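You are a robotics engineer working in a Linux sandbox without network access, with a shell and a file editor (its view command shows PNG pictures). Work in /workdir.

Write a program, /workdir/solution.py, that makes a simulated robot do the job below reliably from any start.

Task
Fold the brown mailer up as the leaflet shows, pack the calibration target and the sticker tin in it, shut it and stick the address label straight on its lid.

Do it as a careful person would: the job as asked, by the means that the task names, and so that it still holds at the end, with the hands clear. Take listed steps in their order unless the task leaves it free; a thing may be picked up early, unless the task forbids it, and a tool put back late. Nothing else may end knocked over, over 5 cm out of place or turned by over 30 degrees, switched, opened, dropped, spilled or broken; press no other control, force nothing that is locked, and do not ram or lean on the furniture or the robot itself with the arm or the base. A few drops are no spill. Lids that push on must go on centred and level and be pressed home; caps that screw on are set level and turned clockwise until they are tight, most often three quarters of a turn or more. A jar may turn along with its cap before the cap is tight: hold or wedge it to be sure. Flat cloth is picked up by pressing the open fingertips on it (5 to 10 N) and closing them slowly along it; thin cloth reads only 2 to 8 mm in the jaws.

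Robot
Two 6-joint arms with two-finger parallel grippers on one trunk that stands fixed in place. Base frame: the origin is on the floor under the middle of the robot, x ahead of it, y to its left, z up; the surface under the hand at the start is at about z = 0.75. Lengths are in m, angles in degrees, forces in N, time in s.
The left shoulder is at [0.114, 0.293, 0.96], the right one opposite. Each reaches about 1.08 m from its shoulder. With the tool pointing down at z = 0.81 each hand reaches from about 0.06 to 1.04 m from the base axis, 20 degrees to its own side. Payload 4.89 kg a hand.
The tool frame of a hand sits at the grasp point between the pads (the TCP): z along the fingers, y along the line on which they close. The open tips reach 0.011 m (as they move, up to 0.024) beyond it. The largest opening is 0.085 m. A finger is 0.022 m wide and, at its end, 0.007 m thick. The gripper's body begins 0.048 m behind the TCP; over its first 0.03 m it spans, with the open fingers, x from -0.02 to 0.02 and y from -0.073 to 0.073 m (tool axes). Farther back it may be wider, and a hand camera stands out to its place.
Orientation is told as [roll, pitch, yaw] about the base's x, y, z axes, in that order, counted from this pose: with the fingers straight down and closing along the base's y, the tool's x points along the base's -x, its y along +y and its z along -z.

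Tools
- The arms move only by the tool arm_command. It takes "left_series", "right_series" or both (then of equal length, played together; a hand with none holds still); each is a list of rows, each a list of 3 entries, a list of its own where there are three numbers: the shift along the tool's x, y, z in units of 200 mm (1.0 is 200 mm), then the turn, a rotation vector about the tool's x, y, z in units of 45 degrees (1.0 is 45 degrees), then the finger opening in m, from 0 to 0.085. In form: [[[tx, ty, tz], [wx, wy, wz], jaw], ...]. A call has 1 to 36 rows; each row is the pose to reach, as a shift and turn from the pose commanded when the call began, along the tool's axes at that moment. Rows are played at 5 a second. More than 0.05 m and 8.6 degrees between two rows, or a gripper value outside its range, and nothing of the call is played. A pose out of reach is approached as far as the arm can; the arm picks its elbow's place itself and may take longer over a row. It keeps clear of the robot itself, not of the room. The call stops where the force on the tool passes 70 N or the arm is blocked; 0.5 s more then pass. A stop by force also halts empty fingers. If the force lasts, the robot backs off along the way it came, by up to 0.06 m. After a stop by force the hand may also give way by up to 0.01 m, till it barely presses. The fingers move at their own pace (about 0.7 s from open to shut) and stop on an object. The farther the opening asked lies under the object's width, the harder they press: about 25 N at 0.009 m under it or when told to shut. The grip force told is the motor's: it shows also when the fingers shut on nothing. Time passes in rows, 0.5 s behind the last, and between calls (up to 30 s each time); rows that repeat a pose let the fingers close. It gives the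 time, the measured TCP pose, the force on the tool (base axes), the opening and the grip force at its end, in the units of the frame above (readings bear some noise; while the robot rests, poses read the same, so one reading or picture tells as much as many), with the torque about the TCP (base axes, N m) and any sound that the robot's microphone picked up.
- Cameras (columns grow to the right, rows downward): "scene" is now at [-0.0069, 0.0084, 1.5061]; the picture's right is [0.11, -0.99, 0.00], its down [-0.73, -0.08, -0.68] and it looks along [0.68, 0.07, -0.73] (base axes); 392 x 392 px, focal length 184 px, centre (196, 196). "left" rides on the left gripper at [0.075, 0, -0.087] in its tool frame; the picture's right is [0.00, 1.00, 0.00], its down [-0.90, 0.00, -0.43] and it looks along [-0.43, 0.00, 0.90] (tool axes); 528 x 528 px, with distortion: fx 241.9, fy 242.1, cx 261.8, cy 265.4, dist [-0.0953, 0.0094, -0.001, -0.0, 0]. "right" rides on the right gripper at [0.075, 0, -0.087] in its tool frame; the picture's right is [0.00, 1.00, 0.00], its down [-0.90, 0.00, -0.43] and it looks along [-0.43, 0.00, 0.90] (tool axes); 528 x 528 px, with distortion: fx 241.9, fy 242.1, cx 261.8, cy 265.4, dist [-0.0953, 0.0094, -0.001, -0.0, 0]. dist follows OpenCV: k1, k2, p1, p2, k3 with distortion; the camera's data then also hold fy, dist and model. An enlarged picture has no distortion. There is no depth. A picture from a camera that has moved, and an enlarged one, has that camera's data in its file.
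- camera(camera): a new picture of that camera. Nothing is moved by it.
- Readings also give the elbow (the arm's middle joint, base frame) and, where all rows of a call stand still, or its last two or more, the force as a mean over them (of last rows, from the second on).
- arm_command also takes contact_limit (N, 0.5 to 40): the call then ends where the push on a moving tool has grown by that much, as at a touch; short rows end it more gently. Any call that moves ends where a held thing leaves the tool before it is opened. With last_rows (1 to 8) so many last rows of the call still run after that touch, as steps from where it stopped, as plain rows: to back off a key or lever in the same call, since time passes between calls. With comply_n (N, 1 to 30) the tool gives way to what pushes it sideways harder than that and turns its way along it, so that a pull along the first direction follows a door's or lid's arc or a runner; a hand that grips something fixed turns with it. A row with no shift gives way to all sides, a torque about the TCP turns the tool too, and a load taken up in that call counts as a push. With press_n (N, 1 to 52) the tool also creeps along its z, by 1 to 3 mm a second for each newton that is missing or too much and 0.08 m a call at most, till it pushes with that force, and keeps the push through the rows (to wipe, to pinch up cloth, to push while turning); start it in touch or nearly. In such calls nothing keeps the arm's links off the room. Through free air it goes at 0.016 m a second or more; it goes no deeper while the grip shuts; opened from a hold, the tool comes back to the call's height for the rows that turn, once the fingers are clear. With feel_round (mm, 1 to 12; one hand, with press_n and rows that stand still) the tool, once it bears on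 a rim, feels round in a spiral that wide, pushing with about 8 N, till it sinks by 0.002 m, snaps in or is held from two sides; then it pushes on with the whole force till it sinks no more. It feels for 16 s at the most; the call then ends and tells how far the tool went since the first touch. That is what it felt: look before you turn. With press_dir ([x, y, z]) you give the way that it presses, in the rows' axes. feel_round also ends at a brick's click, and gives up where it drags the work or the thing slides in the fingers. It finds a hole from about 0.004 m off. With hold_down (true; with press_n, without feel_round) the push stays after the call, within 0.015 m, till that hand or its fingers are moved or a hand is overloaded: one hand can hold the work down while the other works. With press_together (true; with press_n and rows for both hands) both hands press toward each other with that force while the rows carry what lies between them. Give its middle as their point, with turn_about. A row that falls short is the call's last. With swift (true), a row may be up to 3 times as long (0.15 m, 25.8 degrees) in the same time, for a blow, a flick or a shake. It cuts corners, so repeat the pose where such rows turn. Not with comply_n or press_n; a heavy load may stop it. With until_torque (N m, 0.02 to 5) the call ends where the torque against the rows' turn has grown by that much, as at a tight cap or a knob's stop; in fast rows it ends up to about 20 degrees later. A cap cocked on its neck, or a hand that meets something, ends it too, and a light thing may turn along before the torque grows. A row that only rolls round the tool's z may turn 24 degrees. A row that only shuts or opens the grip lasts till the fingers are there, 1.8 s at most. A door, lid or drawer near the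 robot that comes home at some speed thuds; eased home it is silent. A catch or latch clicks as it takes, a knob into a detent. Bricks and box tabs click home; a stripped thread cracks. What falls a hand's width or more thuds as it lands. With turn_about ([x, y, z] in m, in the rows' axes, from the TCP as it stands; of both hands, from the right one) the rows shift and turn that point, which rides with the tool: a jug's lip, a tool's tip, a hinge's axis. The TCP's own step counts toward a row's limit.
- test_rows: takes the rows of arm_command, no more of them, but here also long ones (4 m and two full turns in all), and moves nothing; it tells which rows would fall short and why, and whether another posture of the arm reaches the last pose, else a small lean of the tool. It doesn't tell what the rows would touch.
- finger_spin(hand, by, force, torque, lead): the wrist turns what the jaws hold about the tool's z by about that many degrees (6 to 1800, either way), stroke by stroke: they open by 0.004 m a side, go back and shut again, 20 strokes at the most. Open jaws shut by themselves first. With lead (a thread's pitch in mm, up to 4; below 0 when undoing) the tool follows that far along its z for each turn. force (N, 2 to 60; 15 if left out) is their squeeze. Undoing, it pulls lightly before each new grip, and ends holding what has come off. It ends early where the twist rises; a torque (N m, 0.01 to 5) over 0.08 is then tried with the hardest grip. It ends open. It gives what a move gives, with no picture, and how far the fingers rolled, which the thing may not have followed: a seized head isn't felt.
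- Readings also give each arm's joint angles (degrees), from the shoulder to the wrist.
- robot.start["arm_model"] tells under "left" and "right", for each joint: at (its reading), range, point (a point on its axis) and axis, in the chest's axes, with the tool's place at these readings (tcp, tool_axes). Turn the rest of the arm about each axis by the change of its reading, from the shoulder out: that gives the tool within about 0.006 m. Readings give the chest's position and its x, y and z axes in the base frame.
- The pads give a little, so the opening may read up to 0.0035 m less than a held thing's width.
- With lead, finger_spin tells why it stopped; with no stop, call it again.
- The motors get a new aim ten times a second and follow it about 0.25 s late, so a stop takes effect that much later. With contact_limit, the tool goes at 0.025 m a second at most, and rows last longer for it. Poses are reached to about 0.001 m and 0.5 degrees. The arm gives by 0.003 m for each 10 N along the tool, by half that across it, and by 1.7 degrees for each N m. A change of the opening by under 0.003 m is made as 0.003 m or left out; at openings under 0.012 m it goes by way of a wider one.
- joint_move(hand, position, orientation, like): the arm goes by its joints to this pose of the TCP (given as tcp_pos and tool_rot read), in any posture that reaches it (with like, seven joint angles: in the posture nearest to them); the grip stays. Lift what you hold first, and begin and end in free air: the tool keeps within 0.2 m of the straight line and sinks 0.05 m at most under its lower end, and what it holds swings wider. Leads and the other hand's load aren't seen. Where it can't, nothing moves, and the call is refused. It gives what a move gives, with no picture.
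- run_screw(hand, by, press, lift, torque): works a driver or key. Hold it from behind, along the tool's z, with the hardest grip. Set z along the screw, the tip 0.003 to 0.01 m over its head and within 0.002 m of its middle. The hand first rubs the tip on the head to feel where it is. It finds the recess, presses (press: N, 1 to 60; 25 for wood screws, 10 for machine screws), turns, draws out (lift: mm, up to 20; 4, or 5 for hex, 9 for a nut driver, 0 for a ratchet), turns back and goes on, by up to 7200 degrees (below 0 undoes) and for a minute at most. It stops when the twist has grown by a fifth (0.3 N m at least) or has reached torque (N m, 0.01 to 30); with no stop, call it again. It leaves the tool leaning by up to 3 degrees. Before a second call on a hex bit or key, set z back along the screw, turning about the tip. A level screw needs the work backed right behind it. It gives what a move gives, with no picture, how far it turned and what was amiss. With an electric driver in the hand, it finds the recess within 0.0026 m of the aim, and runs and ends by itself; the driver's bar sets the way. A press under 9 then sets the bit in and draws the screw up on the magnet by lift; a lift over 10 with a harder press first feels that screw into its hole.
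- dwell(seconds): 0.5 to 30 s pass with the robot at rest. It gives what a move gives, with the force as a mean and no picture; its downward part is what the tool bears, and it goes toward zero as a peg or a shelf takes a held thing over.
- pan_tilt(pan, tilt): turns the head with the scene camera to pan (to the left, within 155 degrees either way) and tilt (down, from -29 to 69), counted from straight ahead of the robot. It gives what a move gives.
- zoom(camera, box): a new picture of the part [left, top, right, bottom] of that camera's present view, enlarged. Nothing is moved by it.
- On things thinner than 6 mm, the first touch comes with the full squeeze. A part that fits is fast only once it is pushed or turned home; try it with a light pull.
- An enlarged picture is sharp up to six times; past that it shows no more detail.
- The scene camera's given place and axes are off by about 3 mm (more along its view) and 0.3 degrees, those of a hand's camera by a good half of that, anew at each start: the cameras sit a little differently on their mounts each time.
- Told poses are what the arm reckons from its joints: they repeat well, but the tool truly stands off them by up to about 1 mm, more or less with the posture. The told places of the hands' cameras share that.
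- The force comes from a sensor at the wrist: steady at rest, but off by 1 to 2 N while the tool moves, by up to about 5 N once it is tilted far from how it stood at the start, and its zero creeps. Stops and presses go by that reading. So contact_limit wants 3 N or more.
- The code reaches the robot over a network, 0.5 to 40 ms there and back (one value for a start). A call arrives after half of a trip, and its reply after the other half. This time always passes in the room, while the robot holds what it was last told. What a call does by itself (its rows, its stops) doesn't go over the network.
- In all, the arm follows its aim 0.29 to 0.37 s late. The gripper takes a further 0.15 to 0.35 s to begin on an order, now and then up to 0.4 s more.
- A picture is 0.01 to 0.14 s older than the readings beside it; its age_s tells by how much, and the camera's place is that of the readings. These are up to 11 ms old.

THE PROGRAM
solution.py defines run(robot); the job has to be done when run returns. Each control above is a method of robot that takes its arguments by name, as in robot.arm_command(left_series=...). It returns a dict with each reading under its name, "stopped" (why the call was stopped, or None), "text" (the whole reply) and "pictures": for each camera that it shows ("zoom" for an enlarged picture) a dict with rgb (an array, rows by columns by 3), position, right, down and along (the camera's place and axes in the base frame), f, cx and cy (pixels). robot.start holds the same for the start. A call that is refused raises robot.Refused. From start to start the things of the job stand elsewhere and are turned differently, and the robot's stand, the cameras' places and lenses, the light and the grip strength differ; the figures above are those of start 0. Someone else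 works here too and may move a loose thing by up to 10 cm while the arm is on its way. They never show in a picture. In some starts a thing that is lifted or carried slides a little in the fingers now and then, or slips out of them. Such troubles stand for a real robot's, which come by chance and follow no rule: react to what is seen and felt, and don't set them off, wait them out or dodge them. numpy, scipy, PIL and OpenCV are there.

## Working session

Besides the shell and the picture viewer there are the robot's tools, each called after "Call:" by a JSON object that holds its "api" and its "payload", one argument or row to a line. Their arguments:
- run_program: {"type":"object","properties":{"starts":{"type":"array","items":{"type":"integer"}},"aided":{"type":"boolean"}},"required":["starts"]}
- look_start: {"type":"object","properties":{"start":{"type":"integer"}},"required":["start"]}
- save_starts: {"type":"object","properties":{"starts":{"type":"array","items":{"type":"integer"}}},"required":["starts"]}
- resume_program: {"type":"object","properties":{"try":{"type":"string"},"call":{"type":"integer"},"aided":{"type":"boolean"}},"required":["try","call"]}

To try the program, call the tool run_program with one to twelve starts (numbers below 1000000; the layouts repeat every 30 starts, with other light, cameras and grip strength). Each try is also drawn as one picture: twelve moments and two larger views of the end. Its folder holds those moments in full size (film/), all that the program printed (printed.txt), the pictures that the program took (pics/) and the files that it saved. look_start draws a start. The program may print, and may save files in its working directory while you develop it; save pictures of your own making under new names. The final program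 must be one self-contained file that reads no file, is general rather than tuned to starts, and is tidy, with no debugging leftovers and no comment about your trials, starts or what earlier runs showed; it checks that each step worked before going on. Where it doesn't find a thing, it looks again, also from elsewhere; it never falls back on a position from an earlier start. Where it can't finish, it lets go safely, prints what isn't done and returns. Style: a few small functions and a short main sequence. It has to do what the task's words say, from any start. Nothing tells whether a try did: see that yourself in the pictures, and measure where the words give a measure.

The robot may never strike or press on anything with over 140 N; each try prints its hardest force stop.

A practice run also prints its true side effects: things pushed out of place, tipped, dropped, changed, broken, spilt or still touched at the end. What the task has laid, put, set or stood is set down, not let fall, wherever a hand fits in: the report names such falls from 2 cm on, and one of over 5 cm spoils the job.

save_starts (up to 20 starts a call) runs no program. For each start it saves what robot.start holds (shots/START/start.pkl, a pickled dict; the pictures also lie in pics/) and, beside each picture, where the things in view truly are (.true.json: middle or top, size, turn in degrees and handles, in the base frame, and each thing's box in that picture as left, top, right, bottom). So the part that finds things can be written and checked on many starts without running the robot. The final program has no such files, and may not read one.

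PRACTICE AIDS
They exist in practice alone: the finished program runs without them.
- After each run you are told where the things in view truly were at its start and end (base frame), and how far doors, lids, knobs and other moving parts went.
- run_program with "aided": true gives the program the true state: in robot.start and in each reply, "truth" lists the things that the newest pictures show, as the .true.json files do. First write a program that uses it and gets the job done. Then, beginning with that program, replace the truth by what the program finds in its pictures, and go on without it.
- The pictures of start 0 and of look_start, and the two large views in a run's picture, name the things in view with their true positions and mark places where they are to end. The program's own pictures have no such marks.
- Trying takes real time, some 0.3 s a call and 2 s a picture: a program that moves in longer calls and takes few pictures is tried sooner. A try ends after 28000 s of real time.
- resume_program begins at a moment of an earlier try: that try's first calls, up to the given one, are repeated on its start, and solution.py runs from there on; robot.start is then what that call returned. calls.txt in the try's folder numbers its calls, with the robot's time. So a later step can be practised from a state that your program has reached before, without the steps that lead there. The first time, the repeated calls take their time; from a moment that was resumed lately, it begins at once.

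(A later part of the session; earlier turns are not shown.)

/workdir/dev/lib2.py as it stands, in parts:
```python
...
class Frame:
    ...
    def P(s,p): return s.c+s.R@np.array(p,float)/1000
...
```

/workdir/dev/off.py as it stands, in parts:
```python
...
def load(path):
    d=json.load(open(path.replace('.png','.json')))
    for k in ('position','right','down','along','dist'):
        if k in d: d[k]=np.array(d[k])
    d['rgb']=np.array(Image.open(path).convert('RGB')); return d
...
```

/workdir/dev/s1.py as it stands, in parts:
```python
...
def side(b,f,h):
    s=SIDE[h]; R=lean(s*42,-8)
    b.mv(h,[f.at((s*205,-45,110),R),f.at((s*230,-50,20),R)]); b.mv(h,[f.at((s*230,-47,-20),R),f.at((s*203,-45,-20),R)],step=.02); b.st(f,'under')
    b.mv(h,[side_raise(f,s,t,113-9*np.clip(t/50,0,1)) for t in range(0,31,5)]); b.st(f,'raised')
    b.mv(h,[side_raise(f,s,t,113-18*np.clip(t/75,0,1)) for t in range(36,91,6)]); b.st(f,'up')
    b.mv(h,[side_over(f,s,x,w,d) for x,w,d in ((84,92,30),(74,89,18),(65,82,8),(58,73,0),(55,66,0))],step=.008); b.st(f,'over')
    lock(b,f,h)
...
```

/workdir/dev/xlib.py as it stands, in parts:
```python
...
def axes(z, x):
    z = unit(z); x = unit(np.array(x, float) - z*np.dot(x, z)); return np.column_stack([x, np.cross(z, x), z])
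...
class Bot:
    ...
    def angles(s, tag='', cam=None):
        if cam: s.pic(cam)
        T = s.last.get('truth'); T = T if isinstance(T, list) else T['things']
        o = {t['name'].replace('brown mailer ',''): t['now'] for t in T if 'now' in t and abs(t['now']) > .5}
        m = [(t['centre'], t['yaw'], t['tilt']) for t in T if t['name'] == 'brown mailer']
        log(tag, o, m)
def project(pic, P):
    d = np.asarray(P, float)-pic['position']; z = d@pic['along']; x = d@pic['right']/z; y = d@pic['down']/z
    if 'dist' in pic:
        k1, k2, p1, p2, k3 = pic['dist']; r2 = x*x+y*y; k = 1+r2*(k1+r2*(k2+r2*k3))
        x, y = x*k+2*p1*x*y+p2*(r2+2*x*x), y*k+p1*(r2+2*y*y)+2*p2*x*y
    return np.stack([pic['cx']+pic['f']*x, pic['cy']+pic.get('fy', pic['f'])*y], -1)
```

View /tmp/a.png

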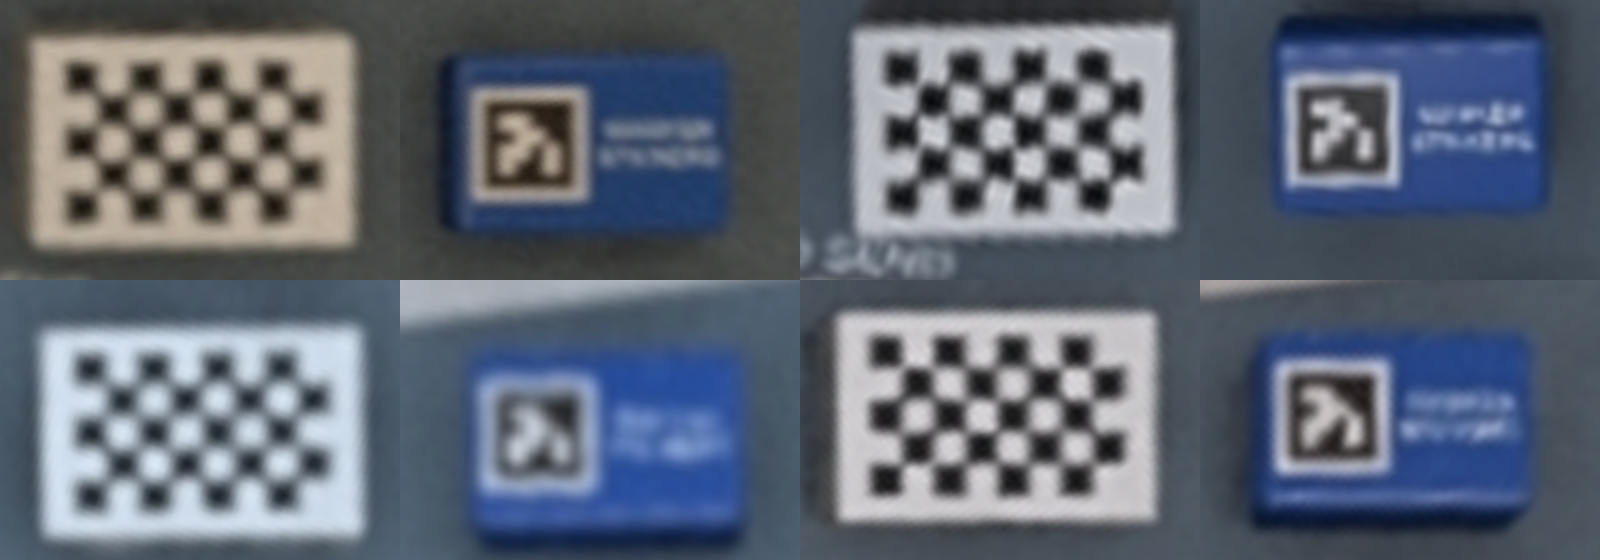

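```bash
mkdir -p /workdir/src; cd /workdir/src; cat > a_geo.py <<'E'
"""Fold the mailer, pack it, shut it and label it.

Lengths are in mm and angles in degrees. In the mailer's own frame u runs to the right along its
long side, v towards the lid and w up from the table.
"""
from collections import namedtuple

import cv2
import numpy as np
from scipy.optimize import least_squares
from scipy.spatial.transform import Rotation

TABLE = 750.0
U, V, W = np.eye(3)
SIDE = {'left': -1, 'right': 1}
OTHER = {'left': 'right', 'right': 'left'}
DOWN = np.diag([-1.0, 1.0, -1.0])
TIP = np.array([(x, y, z) for a, b, z in ((11, 7, 0), (7, 12.5, -6)) for x in (-a, a) for y in (-b, b)])

Pose = namedtuple('Pose', 'p R jaw')


class Failed(Exception):
    """A step did not work."""


def require(condition, trouble):
    if not condition:
        raise Failed(trouble)


# ---------------------------------------------------------------- geometry

def sin(angle):
    return np.sin(np.radians(angle))


def cos(angle):
    return np.cos(np.radians(angle))


def wrap(angle, period=360):
    return (angle + period / 2) % period - period / 2


def ramp(x, start, end):
    return np.clip((x - start) / (end - start), 0, 1)


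def turn(axis, angle):
    return cv2.Rodrigues(np.radians(angle) * np.asarray(axis, float))[0]


def pointing(z, camera):
    """Tool axes with the fingers along z and the camera on the given side."""
    z = z / np.linalg.norm(z)
    y = np.cross(z, camera)
    y /= np.linalg.norm(y)
    return np.column_stack([np.cross(y, z), y, z])


def lean(du=0, dv=0, camera=-V):
    """Tool axes pointing down, with the wrist leaning towards +u and +v by these angles."""
    return pointing(-np.array([sin(du) / cos(du), sin(dv) / cos(dv), 1]), camera)


def finger_reach(jaw):
    """How far the fingertips stand beyond the TCP at this opening."""
    return np.sqrt(57.5 ** 2 - (jaw / 2 - 5.5) ** 2) - 33.5


def against(point, push, R):
    """Where the middle of the shut fingertips is when their leading corner pushes on a point."""
    corners = TIP @ R.T
    lead = corners @ push
    weight = np.exp((lead - lead.max()) / 1.5)
    corner = weight @ corners / weight.sum()
    return np.asarray(point, float) - corner + push * (corner @ push - lead.max())


def shifted(pose, by, jaw=None):
    return Pose(pose.p + by, pose.R, pose.jaw if jaw is None else jaw)


class Frame:
    """A place on the table and a turn about the vertical."""

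    def __init__(self, x, y, yaw):
        self.x, self.y, self.yaw = x, y, yaw
        self.origin = np.array([x, y, TABLE])
        self.R = turn(W, yaw)

    def point(self, p):
        return self.origin + np.asarray(p, float) @ self.R.T

    def local(self, p):
        return (p - self.origin) @ self.R

    def moved(self, du=0, dv=0, dyaw=0):
        return Frame(*self.point((du, dv, 0))[:2], self.yaw + dyaw)

    def pose(self, tip, R, jaw=0):
        """The pose that puts the fingertips here."""
        R = self.R @ R
        return Pose(self.point(tip) - R[:, 2] * finger_reach(jaw), R, jaw)


# ---------------------------------------------------------------- shapes, as lists of convex solids

def prism(outline, bottom, top):
    return np.array([(u, v, w) for w in (bottom, top) for u, v in outline], float)


def rectangle(u0, u1, v0, v1):
    return [(u0, v0), (u1, v0), (u1, v1), (u0, v1)]


def cuboid(length, width, bottom, top):
    return [prism(rectangle(-length / 2, length / 2, -width / 2, width / 2), bottom, top)]


def mailer_panels():
    """For each panel: the panel it hangs on, a point on its crease, the crease's axis, its outline."""
    ear = [(85, 54), (128.5, 54), (131.5, 57), (131.5, 91), (107, 105), (85, 106.5)]
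    wing = [(76.8, 112), (92, 115.5), (103, 123), (115, 137), (125, 155), (125.3, 183.5), (76.8, 201)]
    tuck = [(72.5, 209.3), (72.5, 240), (66, 254), (53, 259.5)]
    panels = {'base': (None, None, None, rectangle(-88.3, 88.3, -51.5, 51.5)),
              'front': ('base', -51.5 * V, -U, rectangle(-85, 85, -108.8, -51.5)),
              'back': ('base', 51.5 * V, U, rectangle(-85, 85, 51.5, 109.5)),
              'lid': ('back', 109.5 * V, U, rectangle(-76.8, 76.8, 109.5, 209.3)),
              'tuck': ('lid', 209.3 * V, U, tuck + [(-u, v) for u, v in tuck[::-1]])}
    sided = {'front ear': ('front', [(u, -v) for u, v in ear]), 'back ear': ('back', ear), 'wing': ('lid', wing),
             'outer': ('base', rectangle(88.3, 146.3, -52.7, 52.7)),
             'top': ('{} outer', rectangle(146.3, 153.1, -49, 49)),
             'inner': ('{} top', [(153.1, -49), (207.8, -45.8), (207.8, 45.8), (153.1, 49)])}
    for hand, s in SIDE.items():
        for name, (parent, shape) in sided.items():
            panels[f'{hand} {name}'] = (parent.format(hand), s * shape[0][0] * U, -s * V,
                                        [(s * u, v) for u, v in shape])
    return {name: (*panel[:3], prism(panel[3], 0, 3)) for name, panel in panels.items()}


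PANELS = mailer_panels()


def mailer_shape(folds):
    """The mailer with its creases bent by these angles."""
    placed, solids = {'base': (np.eye(3), np.zeros(3))}, []
    for name, (parent, crease, axis, solid) in PANELS.items():
        if parent:
            (R, t), bend, pivot = placed[parent], turn(axis, folds.get(name, 0)), crease + 1.5 * W
            placed[name] = R @ bend, t + R @ (pivot - bend @ pivot)
        solids.append(solid @ placed[name][0].T + placed[name][1])
    return solids


def checker_shape(height):
    return [prism(rectangle(8 * i - 32, 8 * i - 24, 8 * j - 20, 8 * j - 12), height, height)
            for i in range(8) for j in range(5) if (i + j) % 2 == 0]


def gripper_shape(pose):
    gap, tip = pose.jaw / 2, finger_reach(pose.jaw)
    fingers = [np.vstack([prism(rectangle(-14, 14, s * (gap - 3), s * (gap + 16)), tip + 3, tip - 30),
                          prism(rectangle(-22, 22, s * 10, s * 78), -60, -70)]) for s in (-1, 1)]
    return [solid @ pose.R.T + pose.p for solid in fingers + cuboid(44, 60, -40, -70)]


E
cat > b_vis.py <<'E'
# ---------------------------------------------------------------- seeing

def card_cue(r, g, b):
    return ramp((r - b) / (r + b + 0.05), 0.05, 0.19)


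def tin_cue(r, g, b):
    return ramp((b - g) / (b + g + 0.05), 0.12, 0.24)


def board_cue(r, g, b):
    return ramp(g, 0.8, 0.55) * ramp(b - r, -0.06, 0.0)


def dark_cue(r, g, b):
    return ramp(np.maximum(r, b), 0.75, 0.35)


def white_cue(r, g, b):
    return ramp(np.minimum(r, b), 0.45, 0.85)


class View:
    """A picture freed of distortion and colour cast, with the place of its camera."""

    def __init__(self, name, picture, mount, hands):
        self.name, self.mount = name, mount
        self.eye = np.array(picture['position']) * 1000
        self.axes = np.array([picture['right'], picture['down'], picture['along']])
        self.K = np.array([[picture['f'], 0, picture['cx'] - 0.5],
                           [0, picture.get('fy', picture['f']), picture['cy'] - 0.5], [0, 0, 1]])
        rgb = np.dstack([picture['rgb'], np.ones(picture['rgb'].shape[:2])]).astype(np.float32)
        if 'dist' in picture:
            rgb = cv2.undistort(rgb, self.K, np.array(picture['dist'], float))
        self.size = rgb.shape[:2]
        self.clear = (rgb[..., 3] > 0.99) * (1 - self.cover([s for h in hands for s in gripper_shape(h)]))
        self.rgb = cv2.GaussianBlur(rgb[..., :3], (0, 0), 0.7)
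        self.rgb /= self.table_colour()

    def pixel(self, points, mount=None):
        mount = self.mount if mount is None else mount
        q = ((points - self.eye) @ self.axes.T - mount[:3]) @ turn(mount[3:], 1) @ self.K.T
        return q[..., :2] / np.maximum(q[..., 2:], 10)

    def cover(self, solids):
        mask = np.zeros(self.size, np.uint8)
        for solid in solids:
            hull = cv2.convexHull(np.clip(self.pixel(solid) * 8, -1e5, 1e5).astype(np.int32))
            cv2.fillConvexPoly(mask, hull, 1, shift=3)
        return mask.astype(np.float32)

    def table_colour(self):
        work_area = prism(rectangle(400, 950, -500, 600), TABLE, TABLE)
        colours = self.rgb[self.cover([work_area]) * self.clear > 0]
        require(len(colours) > 100, 'the camera does not see the table')
        low, high = np.percentile(colours[:, 2], (75, 92))
        return np.median(colours[(colours[:, 2] >= low) & (colours[:, 2] <= high)], axis=0)

    def cue(self, kind):
        return kind(*self.rgb.transpose(2, 0, 1)).astype(np.float32)

    def outline(self, solids, spacing=4):
        """Points on the silhouette, as weights on the solids' corners, and their outward normals."""
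        corners = np.vstack(solids)
        pixels, unit, first, weights, normals = self.pixel(corners), np.eye(len(corners)), 0, [], []
        for solid in solids:
            hull = first + cv2.convexHull(pixels[first:first + len(solid)].astype(np.float32), returnPoints=False)[:, 0]
            first += len(solid)
            for a, b in zip(hull, np.roll(hull, -1)):
                along = pixels[b] - pixels[a]
                count = int(min(np.hypot(*along), 400) / spacing)
                for t in (np.arange(count) + 0.5) / max(count, 1):
                    weights.append(unit[a] * (1 - t) + unit[b] * t)
                    normals.append(np.array([along[1], -along[0]]) / np.hypot(*along))
        weights, normals = np.reshape(weights, (-1, len(corners))), np.reshape(normals, (-1, 2))
        outer = sample(self.cover(solids), self.pixel(weights @ corners) + 2.5 * normals) < 0.3
        return weights[outer], normals[outer]

    def edges(self, cue, pixels, normals, reach):
        """How far along each normal the cue ends, and whether that stretch is in clear view."""
        offsets = np.arange(-reach - 1, reach + 2)
        path = pixels[:, None] + offsets[:, None] * normals[:, None]
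        profile = sample(self.cue(cue), path)
        fall = np.maximum(profile[:, :-2] - profile[:, 2:], 0)
        offsets = offsets[1:-1]
        best = (fall * (1 - 0.4 * np.abs(offsets) / reach)).argmax(axis=1)
        peak = fall * (np.abs(offsets - offsets[best, None]) <= 2)
        found = peak.sum(axis=1) > 0.9
        offset = np.where(found, peak @ offsets / (peak.sum(axis=1) + 1e-9), np.nan)
        return offset, sample(self.clear, path).min(axis=1) > 0.9


def sample(image, pixels):
    """The image's values at these pixels; zero outside it."""
    return map_coordinates(image, [pixels[..., 1], pixels[..., 0]], order=1)


Sighting = namedtuple('Sighting', 'frame folds support')


def search(views, cue, solids, around, reach, yaws, pitch):
    """The frame, out of a grid of them, in which the shape's outline best follows the cue."""
    steps = np.arange(-reach, reach + 1, pitch)
    shifts = np.array([(x, y, 0) for x in steps for y in steps])
    score = np.zeros((len(yaws), len(shifts)))
    for view in views:
        blur = max(0.5 * pitch * view.K[0, 0] / np.linalg.norm(view.eye - around.origin), 1)
        image = cv2.GaussianBlur((view.cue(cue) - 0.5) * view.clear, (0, 0), blur)
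        for k, yaw in enumerate(yaws):
            placed = [Frame(around.x, around.y, yaw).point(solid) for solid in solids]
            weights, normals = view.outline(placed, spacing=max(4, 3 * blur))
            pixels = view.pixel((weights @ np.vstack(placed))[None] + shifts[:, None])
            step = 2 * blur * normals
            score[k] += (sample(image, pixels - step) - sample(image, pixels + step)).sum(axis=1) / (len(normals) + 5)
    k, best = np.unravel_index(score.argmax(), score.shape)
    return Frame(*(around.origin + shifts[best])[:2], yaws[k])


def refine(views, cue, shape, frame, folds=(), loose=(), mounts=None, reaches=(10, 6, 4, 3)):
    """Fit the frame, the loose folds and, if given, the cameras' mounts to the cue's edges."""
    folds, cameras = dict(folds), list(mounts or ())
    first = np.array([frame.x, frame.y, frame.yaw, 0, *(folds[n] for n in loose), *np.zeros(6 * len(cameras))])
    spread = np.array([30, 30, 10, 0.5, *[8] * len(loose), *[1, 1, 1, 0.1, 0.1, 0.1] * len(cameras)])

    def solids(x):
        return [Frame(*x[:3]).point(solid) for solid in shape({**folds, **dict(zip(loose, x[4:]))})]

    def mount(x, view):
        changes = dict(zip(cameras, x[4 + len(loose):].reshape(-1, 6)))
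        return view.mount + changes.get(view.name, 0)

    def misses(x):
        corners = np.vstack(solids(x))
        return np.concatenate([((view.pixel(weights @ corners, mount(x, view)) - edge) * normals).sum(axis=1) + x[3]
                               for view, weights, normals, edge in matches] + [(x - first) / spread])

    x = first
    for reach in reaches:
        matches, expected, placed = [], 0, solids(x)
        for view in views:
            weights, normals = view.outline(placed)
            pixels = view.pixel(weights @ np.vstack(placed), mount(x, view))
            offset, clear = view.edges(cue, pixels, normals, reach)
            use = clear & np.isfinite(offset)
            matches.append((view, weights[use], normals[use], (pixels + offset[:, None] * normals)[use]))
            expected += clear.sum()
        x = least_squares(misses, x, loss='cauchy', f_scale=reach / 4, x_scale=spread, max_nfev=8).x
    support = (np.abs(misses(x)[:-len(x)]) < 1.5).sum() / (expected + 5)
    if mounts:
        mounts.update({view.name: mount(x, view) for view in views})
    return Sighting(Frame(*x[:3]), {**folds, **dict(zip(loose, x[4:]))}, support)


E
sed -i 's/^from scipy.optimize/from scipy.ndimage import map_coordinates\nfrom scipy.optimize/' a_geo.py
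cat > ../dev/vt.py <<'E'
import pickle,json,glob,time,sys
from PIL import Image
for n in ('a_geo','b_vis'): exec(open(f'/workdir/src/{n}.py').read())
np.set_printoptions(precision=2,suppress=True,linewidth=200)
def truth(s):
    d={}
    for f in glob.glob(f'/workdir/shots/{s}/pics/*.true.json'):
        for t in json.load(open(f))['things']: d[t['name']]=t
    return d
def tf(t): return Frame(t['centre'][0]*1000,t['centre'][1]*1000,t['yaw'])
def start_views(s):
    st=pickle.load(open(f'/workdir/shots/{s}/start.pkl','rb'))
    H=[Pose(np.array(st[h+'_tcp_pos'])*1000,Rotation.from_euler('xyz',st[h+'_tool_rot'],degrees=True).as_matrix()@DOWN,85) for h in SIDE]
    return {c:View(c,st['pictures'][c],np.zeros(6),H) for c in ('left','right','scene')}
def err(f,g,per=360): return np.array([f.x-g.x,f.y-g.y,wrap(f.yaw-g.yaw,per)])
def draw(view,solids,cue=None,k=1):
    im=np.clip(view.rgb*200,0,255).astype(np.uint8) if cue is None else np.dstack([view.cue(cue)*255]*3).astype(np.uint8)
    im[view.clear<.5]=im[view.clear<.5]//2+np.array([60,0,0],np.uint8)
    im=cv2.resize(im,None,fx=k,fy=k,interpolation=cv2.INTER_CUBIC)
    if solids:
        w,n=view.outline(solids)
        for q in (view.pixel(w@np.vstack(solids))+.5)*k-.5: cv2.circle(im,(int(round(q[0])),int(round(q[1]))),0,(0,255,0),-1)
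    return im
E
cat > /tmp/t.py <<'E'
exec(open('/workdir/dev/vt.py').read())
S=list(range(20))+list(range(30,50)); E=[]
for s in S:
    T=truth(s); vs=start_views(s); t0=time.time(); hv=[vs['left'],vs['right']]
    f=search(hv,card_cue,mailer_shape({}),Frame(650,50,0),200,np.arange(0,360,6),14); t1=time.time()
    r=refine(hv,card_cue,mailer_shape,f); g=tf(T['brown mailer']); E.append(err(r.frame,g))
    print(s,err(f,g),err(r.frame,g),'%.2f'%r.support,'%.1f %.1f'%(t1-t0,time.time()-t1))
print(np.mean(E,0),np.std(E,0))
E
python3 /tmp/t.py
```

```text
0 [ 6. -1. -1.] [-1.64 -1.52 -0.22] 0.92 3.4 0.2
1 [ 6. -1.  0.] [ 0.82 -1.39 -0.04] 0.94 1.6 0.2
2 [-3. -7.  1.] [-1.21  0.75  0.38] 0.91 2.6 0.2
3 [-2.  4.  1.] [-0.93  1.21 -0.27] 0.93 2.4 0.2
4 [-3. -6.  2.] [-0.63 -2.88  0.38] 0.94 2.6 0.2
5 [ 2.  1. -1.] [-3.15 -0.5  -0.4 ] 0.82 1.9 0.2
6 [-2.  8. -1.] [-1.62  0.89  0.43] 0.94 1.3 0.2
7 [ 1.  2. -1.] [-2.01 -0.64  0.18] 0.94 2.8 0.2
8 [ 6. -7.  0.] [ 2.34 -3.46 -0.21] 0.83 2.3 0.2
9 [ 6. -3.  1.] [-0.96  1.67  0.08] 0.83 2.4 0.2
10 [ 7.  6. -2.] [-0.74 -0.65  0.49] 0.90 1.3 0.1
11 [-6.  3. -1.] [-0.47 -0.2  -0.15] 0.74 3.3 0.2
12 [ 6.  1. -1.] [ 0.86 -2.91  0.26] 0.80 2.6 0.2
13 [-5. -6. -2.] [-3.54  0.84  0.12] 0.74 2.4 0.2
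14 [2. 9. 3.] [-1.03 -1.04  0.93] 0.61 2.2 0.2
15 [-6.  3.  3.] [-0.4   2.76  0.66] 0.88 1.8 0.2
16 [-6.  1.  3.] [-1.34  0.22 -0.57] 0.85 2.5 0.2
17 [-8. -3. -1.] [-2.26  2.29  0.11] 0.87 3.3 0.2
18 [ 0.  4. -1.] [-1.3   0.51 -0.26] 0.90 3.2 0.3
19 [4. 0. 1.] [ 0.61 -0.39  0.13] 0.94 2.1 0.2
30 [ 6. -1. -1.] [ 1.11 -1.53 -0.38] 0.71 2.4 0.2
31 [ 6. -1.  0.] [ 0.97  1.18 -0.22] 0.85 2.0 0.3
32 [-3. -7.  1.] [0.09 1.34 0.31] 0.90 2.9 0.2
33 [-2.  4.  1.] [-0.16 -2.9  -0.16] 0.83 2.0 0.2
34 [-3.  8.  2.] [-2.97  1.07  0.11] 0.85 1.8 0.2
35 [ 2.  1. -1.] [-0.64  1.08 -0.38] 0.70 1.9 0.3
36 [-2. -7. -2.] [ 1.68 -1.8  -0.65] 0.94 2.0 0.2
37 [ 1.  2. -1.] [-2.74 -0.74  0.49] 0.95 3.0 0.2
38 [ 6. -7.  0.] [ 0.94  0.06 -0.46] 0.89 1.6 0.2
39 [-8. -3.  1.] [-2.08  0.39 -0.04] 0.89 1.9 0.2
40 [ 7.  6. -2.] [-3.18  0.46  0.39] 0.84 2.4 0.2
41 [-6.  3. -1.] [-2.17  0.75 -0.17] 0.87 3.0 0.3
42 [ 6.  1. -1.] [ 0.72 -1.29  0.53] 0.90 3.4 0.2
43 [-5. -6. -2.] [ 0.04  0.18 -0.08] 0.82 3.3 0.3
44 [2. 9. 3.] [-3.15 -0.08  0.15] 0.77 2.6 0.3
45 [ 8.  3. -3.] [0.22 0.65 0.33] 0.92 2.3 0.2
46 [-6.  1.  3.] [-2.21 -1.16 -0.47] 0.94 2.4 0.2
47 [ 6. -3. -1.] [-1.06  1.16  0.26] 0.93 2.3 0.3
48 [ 0.  4. -1.] [-1.99  3.01  0.2 ] 0.89 1.8 0.1
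49 [4. 0. 1.] [0.93 1.2  0.39] 0.93 1.6 0.2
[-0.86 -0.04  0.05] [1.48 1.51 0.36]
```

```bash
cd /workdir/src; cat >> b_vis.py <<'E'
def find_edge(views):
    """The table's front edge, as a frame whose u runs along it."""
    xs, slopes, ys = np.arange(330, 680.0), np.arange(-8, 8, 0.2), np.arange(-400, 501, 20.0)
    score = np.zeros((len(slopes), len(xs) - 6))
    for view in views:
        for k, slope in enumerate(slopes):
            line = np.stack(np.broadcast_arrays(xs[:, None] - ys * sin(slope) / cos(slope), ys, TABLE), axis=-1)
            light, clear = (sample(image, view.pixel(line)) for image in (view.rgb[..., 1], view.clear))
            score[k] += (np.tanh((light[6:] - light[:-6]) * 2) * clear[6:] * clear[:-6]).sum(axis=1)
    k, best = np.unravel_index(score.argmax(), score.shape)
    require(score.max() > 5, "the table's edge is not in sight")
    return Frame(xs[best + 3], 0, slopes[k] - 90)


E
cat > /tmp/t.py <<'E'
exec(open('/workdir/dev/vt.py').read())
S=list(range(20))+list(range(30,50)); L={}
for s in S:
    T=truth(s); vs=start_views(s); t0=time.time(); hv=[vs['left'],vs['right']]
    e=find_edge(hv); o=f'{s} edge {e.x:.0f} {e.yaw:.1f}'; L[s]={'edge':(e.x,0,e.yaw)}
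    for n,cue,sh,c,per,v in (('label feeder',dark_cue,cuboid(120,118,0,75),(660,-270),90,'right'),('kitting board',board_cue,cuboid(150,190,0,8),(680,380),180,'left')):
        f=search(hv,cue,sh,Frame(*c,0),170,np.arange(0,per,9),14); r=refine(hv,cue,lambda _:sh,f)
        L[s][n]=(r.frame.x,r.frame.y,r.frame.yaw)
        o+=f' | {n[:5]} {err(r.frame,tf(T[n]),per) if n in T else np.round(L[s][n])} {r.support:.2f}'
    for n in ('brown mailer','address label','calibration target','sticker tin'): g=tf(T[n]); L[s][n]=(g.x,g.y,g.yaw)
    print(o,'%.1f'%(time.time()-t0))
pickle.dump(L,open('/workdir/dev/layouts_raw.pkl','wb'))
E
python3 /tmp/t.py
```

```text
0 edge 490 -89.8 | label [-8.1  -0.02  0.66] 0.51 | kitti [-2.99 -1.62 -0.12] 0.95 0.9
1 edge 442 -89.8 | label [ 0.53  0.64 -0.14] 0.65 | kitti [-0.56 -2.39  0.25] 0.95 1.0
2 edge 539 -90.0 | label [-3.57 -0.28  0.08] 0.63 | kitti [-1.63  1.6  -0.21] 0.92 0.9
3 edge 489 -90.0 | label [ 684. -356.   80.] 0.54 | kitti [-3.3   1.87  0.77] 0.87 1.2
4 edge 490 -89.8 | label [ 5.95 -8.53 -0.37] 0.71 | kitti [-3.96 -2.28  0.48] 0.94 0.7
5 edge 539 -90.4 | label [ 1.83 -2.36 -1.09] 0.68 | kitti [-0.87 -0.37 -0.24] 0.77 0.7
6 edge 439 -90.2 | label [ 681. -367.   74.] 0.67 | kitti [-1.21 -3.43  0.16] 0.79 0.8
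7 edge 489 -90.2 | label [ 2.83  2.76 -0.05] 0.66 | kitti [-1.01 -1.09 -0.32] 0.87 1.0
8 edge 492 -89.8 | label [ 3.97  0.17 -0.05] 0.49 | kitti [ 1.23 -2.73 -0.26] 0.93 0.7
9 edge 440 -90.0 | label [6.66 0.07 0.49] 0.52 | kitti [-1.42  1.07  0.06] 0.96 0.7
10 edge 590 -90.2 | label [-3.38 -2.96  0.79] 0.66 | kitti [ 0.31  0.13 -0.2 ] 0.82 0.7
11 edge 391 -90.2 | label [-2.62  1.99 -0.21] 0.63 | kitti [-0.89 -2.59 -0.  ] 0.94 0.8
12 edge 441 -89.8 | label [-2.    0.68 -0.8 ] 0.68 | kitti [-3.54  2.03  0.55] 0.93 0.7
13 edge 439 -90.2 | label [-2.03  4.27 -0.21] 0.62 | kitti [-4.04  2.04 -0.35] 0.95 1.1
14 edge 541 -89.6 | label [-1.89  1.93 -0.12] 0.54 | kitti [796. 460.  -0.] 0.86 1.1
15 edge 540 -89.8 | label [9.07 3.95 0.31] 0.56 | kitti [-2.77  1.46 -0.02] 0.96 0.8
16 edge 489 -90.2 | label [-4.43  1.63  0.07] 0.63 | kitti [1.03 0.46 0.16] 0.96 0.9
17 edge 488 -90.2 | label [-7.4  -0.14 -0.01] 0.57 | kitti [-3.39  2.56  0.53] 0.83 1.1
18 edge 539 -90.2 | label [-6.6  -0.76 -0.25] 0.63 | kitti [-0.49  2.35 -0.37] 0.96 1.4
19 edge 490 -90.2 | label [ 6.28 -3.36  0.15] 0.65 | kitti [1.36 0.01 0.  ] 0.91 1.2
30 edge 491 -89.8 | label [-5.39 -1.91  0.53] 0.46 | kitti [771. 468.  73.] 0.92 1.2
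31 edge 440 -90.2 | label [-0.67  0.28 -0.32] 0.65 | kitti [568. 444.  76.] 0.96 1.2
32 edge 540 -90.0 | label [-3.2   0.62 -0.22] 0.64 | kitti [-1.56  0.62 -0.23] 0.92 1.1
33 edge 490 -90.0 | label [ 684. -355.   80.] 0.57 | kitti [-1.89 -0.93  0.3 ] 0.88 1.1
34 edge 488 -89.8 | label [ 2.65 -2.3  -0.3 ] 0.58 | kitti [733. 451. 107.] 0.92 1.1
35 edge 540 -90.4 | label [ 781. -356.   -7.] 0.46 | kitti [789. 307.  81.] 0.91 0.8
36 edge 442 -90.2 | label [ 683. -371.   73.] 0.69 | kitti [ 1.98 -3.26  0.2 ] 0.94 1.1
37 edge 490 -89.8 | label [ 718. -262.   74.] 0.60 | kitti [-2.72 -1.17 -0.03] 0.90 1.1
38 edge 491 -89.8 | label [-2.55  4.09 -0.14] 0.65 | kitti [718. 363. 117.] 0.89 0.8
39 edge 437 -90.2 | label [ 4.71 -2.7   0.19] 0.60 | kitti [-1.71  1.23  0.25] 0.95 1.1
40 edge 590 -90.4 | label [-6.35  1.48  0.14] 0.64 | kitti [1.21 3.94 0.02] 0.91 1.1
41 edge 392 -89.8 | label [-2.69  2.62 -0.05] 0.63 | kitti [-0.06  2.26  0.13] 0.96 1.1
42 edge 442 -90.0 | label [-0.75  1.91 -0.61] 0.63 | kitti [-0.05  0.4   0.34] 0.82 1.2
43 edge 441 -90.0 | label [ 573. -338.   77.] 0.56 | kitti [ 2.96  1.28 -0.1 ] 0.96 1.1
44 edge 538 -90.0 | label [ 4.66 -2.97 -0.37] 0.62 | kitti [793. 459.   0.] 0.83 1.2
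45 edge 540 -90.0 | label [-2.83 -0.46 -0.49] 0.61 | kitti [-2.89 -1.51 -0.1 ] 0.86 0.9
46 edge 489 -90.0 | label [-4.55  0.44  0.13] 0.63 | kitti [-1.15  1.54  0.22] 0.94 1.1
47 edge 490 -90.2 | label [-4.12  3.    0.41] 0.64 | kitti [-0.93 -0.65  0.28] 0.93 1.1
48 edge 540 -89.8 | label [-4.43  0.92 -0.45] 0.64 | kitti [-3.26  1.73 -0.17] 0.89 0.9
49 edge 491 -90.0 | label [ 0.03  1.84 -0.15] 0.57 | kitti [769. 399.  81.] 0.90 1.0
```

```bash
cd /workdir/src; cat > /tmp/t.py <<'E'
exec(open('/workdir/dev/vt.py').read())
L=pickle.load(open('/workdir/dev/layouts_raw.pkl','rb')); out={}
im=np.full((4*420,5*400,3),255,np.uint8)
for s in range(20):
    T={**truth(s),**truth(s+30)}; d=L[s]; e=round((d['edge'][0]-40)/50)*50+40; l=Frame(*d['address label'])
    fd=l.moved(0,61); b=tf(T['kitting board']) if 'kitting board' in T else Frame(*d['kitting board'])
    out[s]=dict(edge=e,mailer=d['brown mailer'],label=d['address label'],feeder=(fd.x,fd.y,fd.yaw),board=(b.x,b.y,b.yaw),target=d['calibration target'],tin=d['sticker tin'])
    print(s,e,{k:np.round(np.array(v)-[e,0,0]).astype(int).tolist() for k,v in out[s].items() if k in('mailer','feeder','board')})
    ox,oy=400*(s%5),420*(s//5)
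    px=lambda P:np.c_[ox+200-(P[:,1]-50)*.36,oy+330-(P[:,0]-300)*.36].astype(np.int32)
    cv2.polylines(im,[px(np.array([[e,-500],[e,600]]))],False,(0,0,0))
    for f,sh,c in ((Frame(*d['brown mailer']),mailer_shape({}),(180,130,60)),(fd,cuboid(120,118,0,1),(40,40,40)),(l,cuboid(70,44,0,1),(220,0,0)),(b,cuboid(150,190,0,1),(90,120,160))):
        for so in sh: cv2.fillConvexPoly(im,cv2.convexHull(px(f.point(so))),c)
    cv2.putText(im,f'{s} e{e}',(ox+10,oy+60),0,.7,(0,0,0),2)
pickle.dump(out,open('/workdir/dev/layouts.pkl','wb')); Image.fromarray(im).resize((1400,1176)).save('/tmp/a.png')
E
python3 /tmp/t.py
```

```text
0 490 {'mailer': [178, 173, -119], 'feeder': [243, -170, -76], 'board': [282, 468, -107]}
1 440 {'mailer': [228, 19, 0], 'feeder': [168, -229, -100], 'board': [127, 443, 76]}
2 540 {'mailer': [179, -59, -121], 'feeder': [205, -330, -60], 'board': [194, 245, 174]}
3 490 {'mailer': [116, 56, -73], 'feeder': [188, -355, -100], 'board': [223, 375, -146]}
4 490 {'mailer': [145, 80, -104], 'feeder': [207, -247, -128], 'board': [248, 448, -73]}
5 540 {'mailer': [118, 45, -155], 'feeder': [243, -373, -113], 'board': [251, 306, -99]}
6 440 {'mailer': [124, -32, -101], 'feeder': [236, -368, -106], 'board': [177, 362, -80]}
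7 490 {'mailer': [211, 184, -173], 'feeder': [223, -266, -107], 'board': [309, 487, -43]}
8 490 {'mailer': [136, -17, -66], 'feeder': [243, -351, -98], 'board': [228, 361, 117]}
9 440 {'mailer': [116, 105, -85], 'feeder': [222, -284, -113], 'board': [225, 460, -37]}
10 590 {'mailer': [133, -86, -124], 'feeder': [154, -363, -63], 'board': [119, 281, 115]}
11 390 {'mailer': [164, 1, -53], 'feeder': [156, -254, -80], 'board': [191, 422, -104]}
12 440 {'mailer': [200, 171, -131], 'feeder': [150, -257, -70], 'board': [157, 499, 104]}
13 440 {'mailer': [169, 66, -160], 'feeder': [136, -341, -103], 'board': [287, 409, 177]}
14 540 {'mailer': [146, 135, 45], 'feeder': [144, -171, -102], 'board': [256, 460, 0]}
15 540 {'mailer': [154, -27, -117], 'feeder': [137, -355, -91], 'board': [183, 316, 93]}
16 490 {'mailer': [218, -11, 177], 'feeder': [153, -338, -90], 'board': [176, 379, 30]}
17 490 {'mailer': [136, 21, -65], 'feeder': [183, -318, -82], 'board': [285, 372, 138]}
18 540 {'mailer': [204, 84, -59], 'feeder': [206, -207, -76], 'board': [156, 395, -113]}
19 490 {'mailer': [180, 88, -61], 'feeder': [216, -281, -118], 'board': [281, 400, 81]}
```

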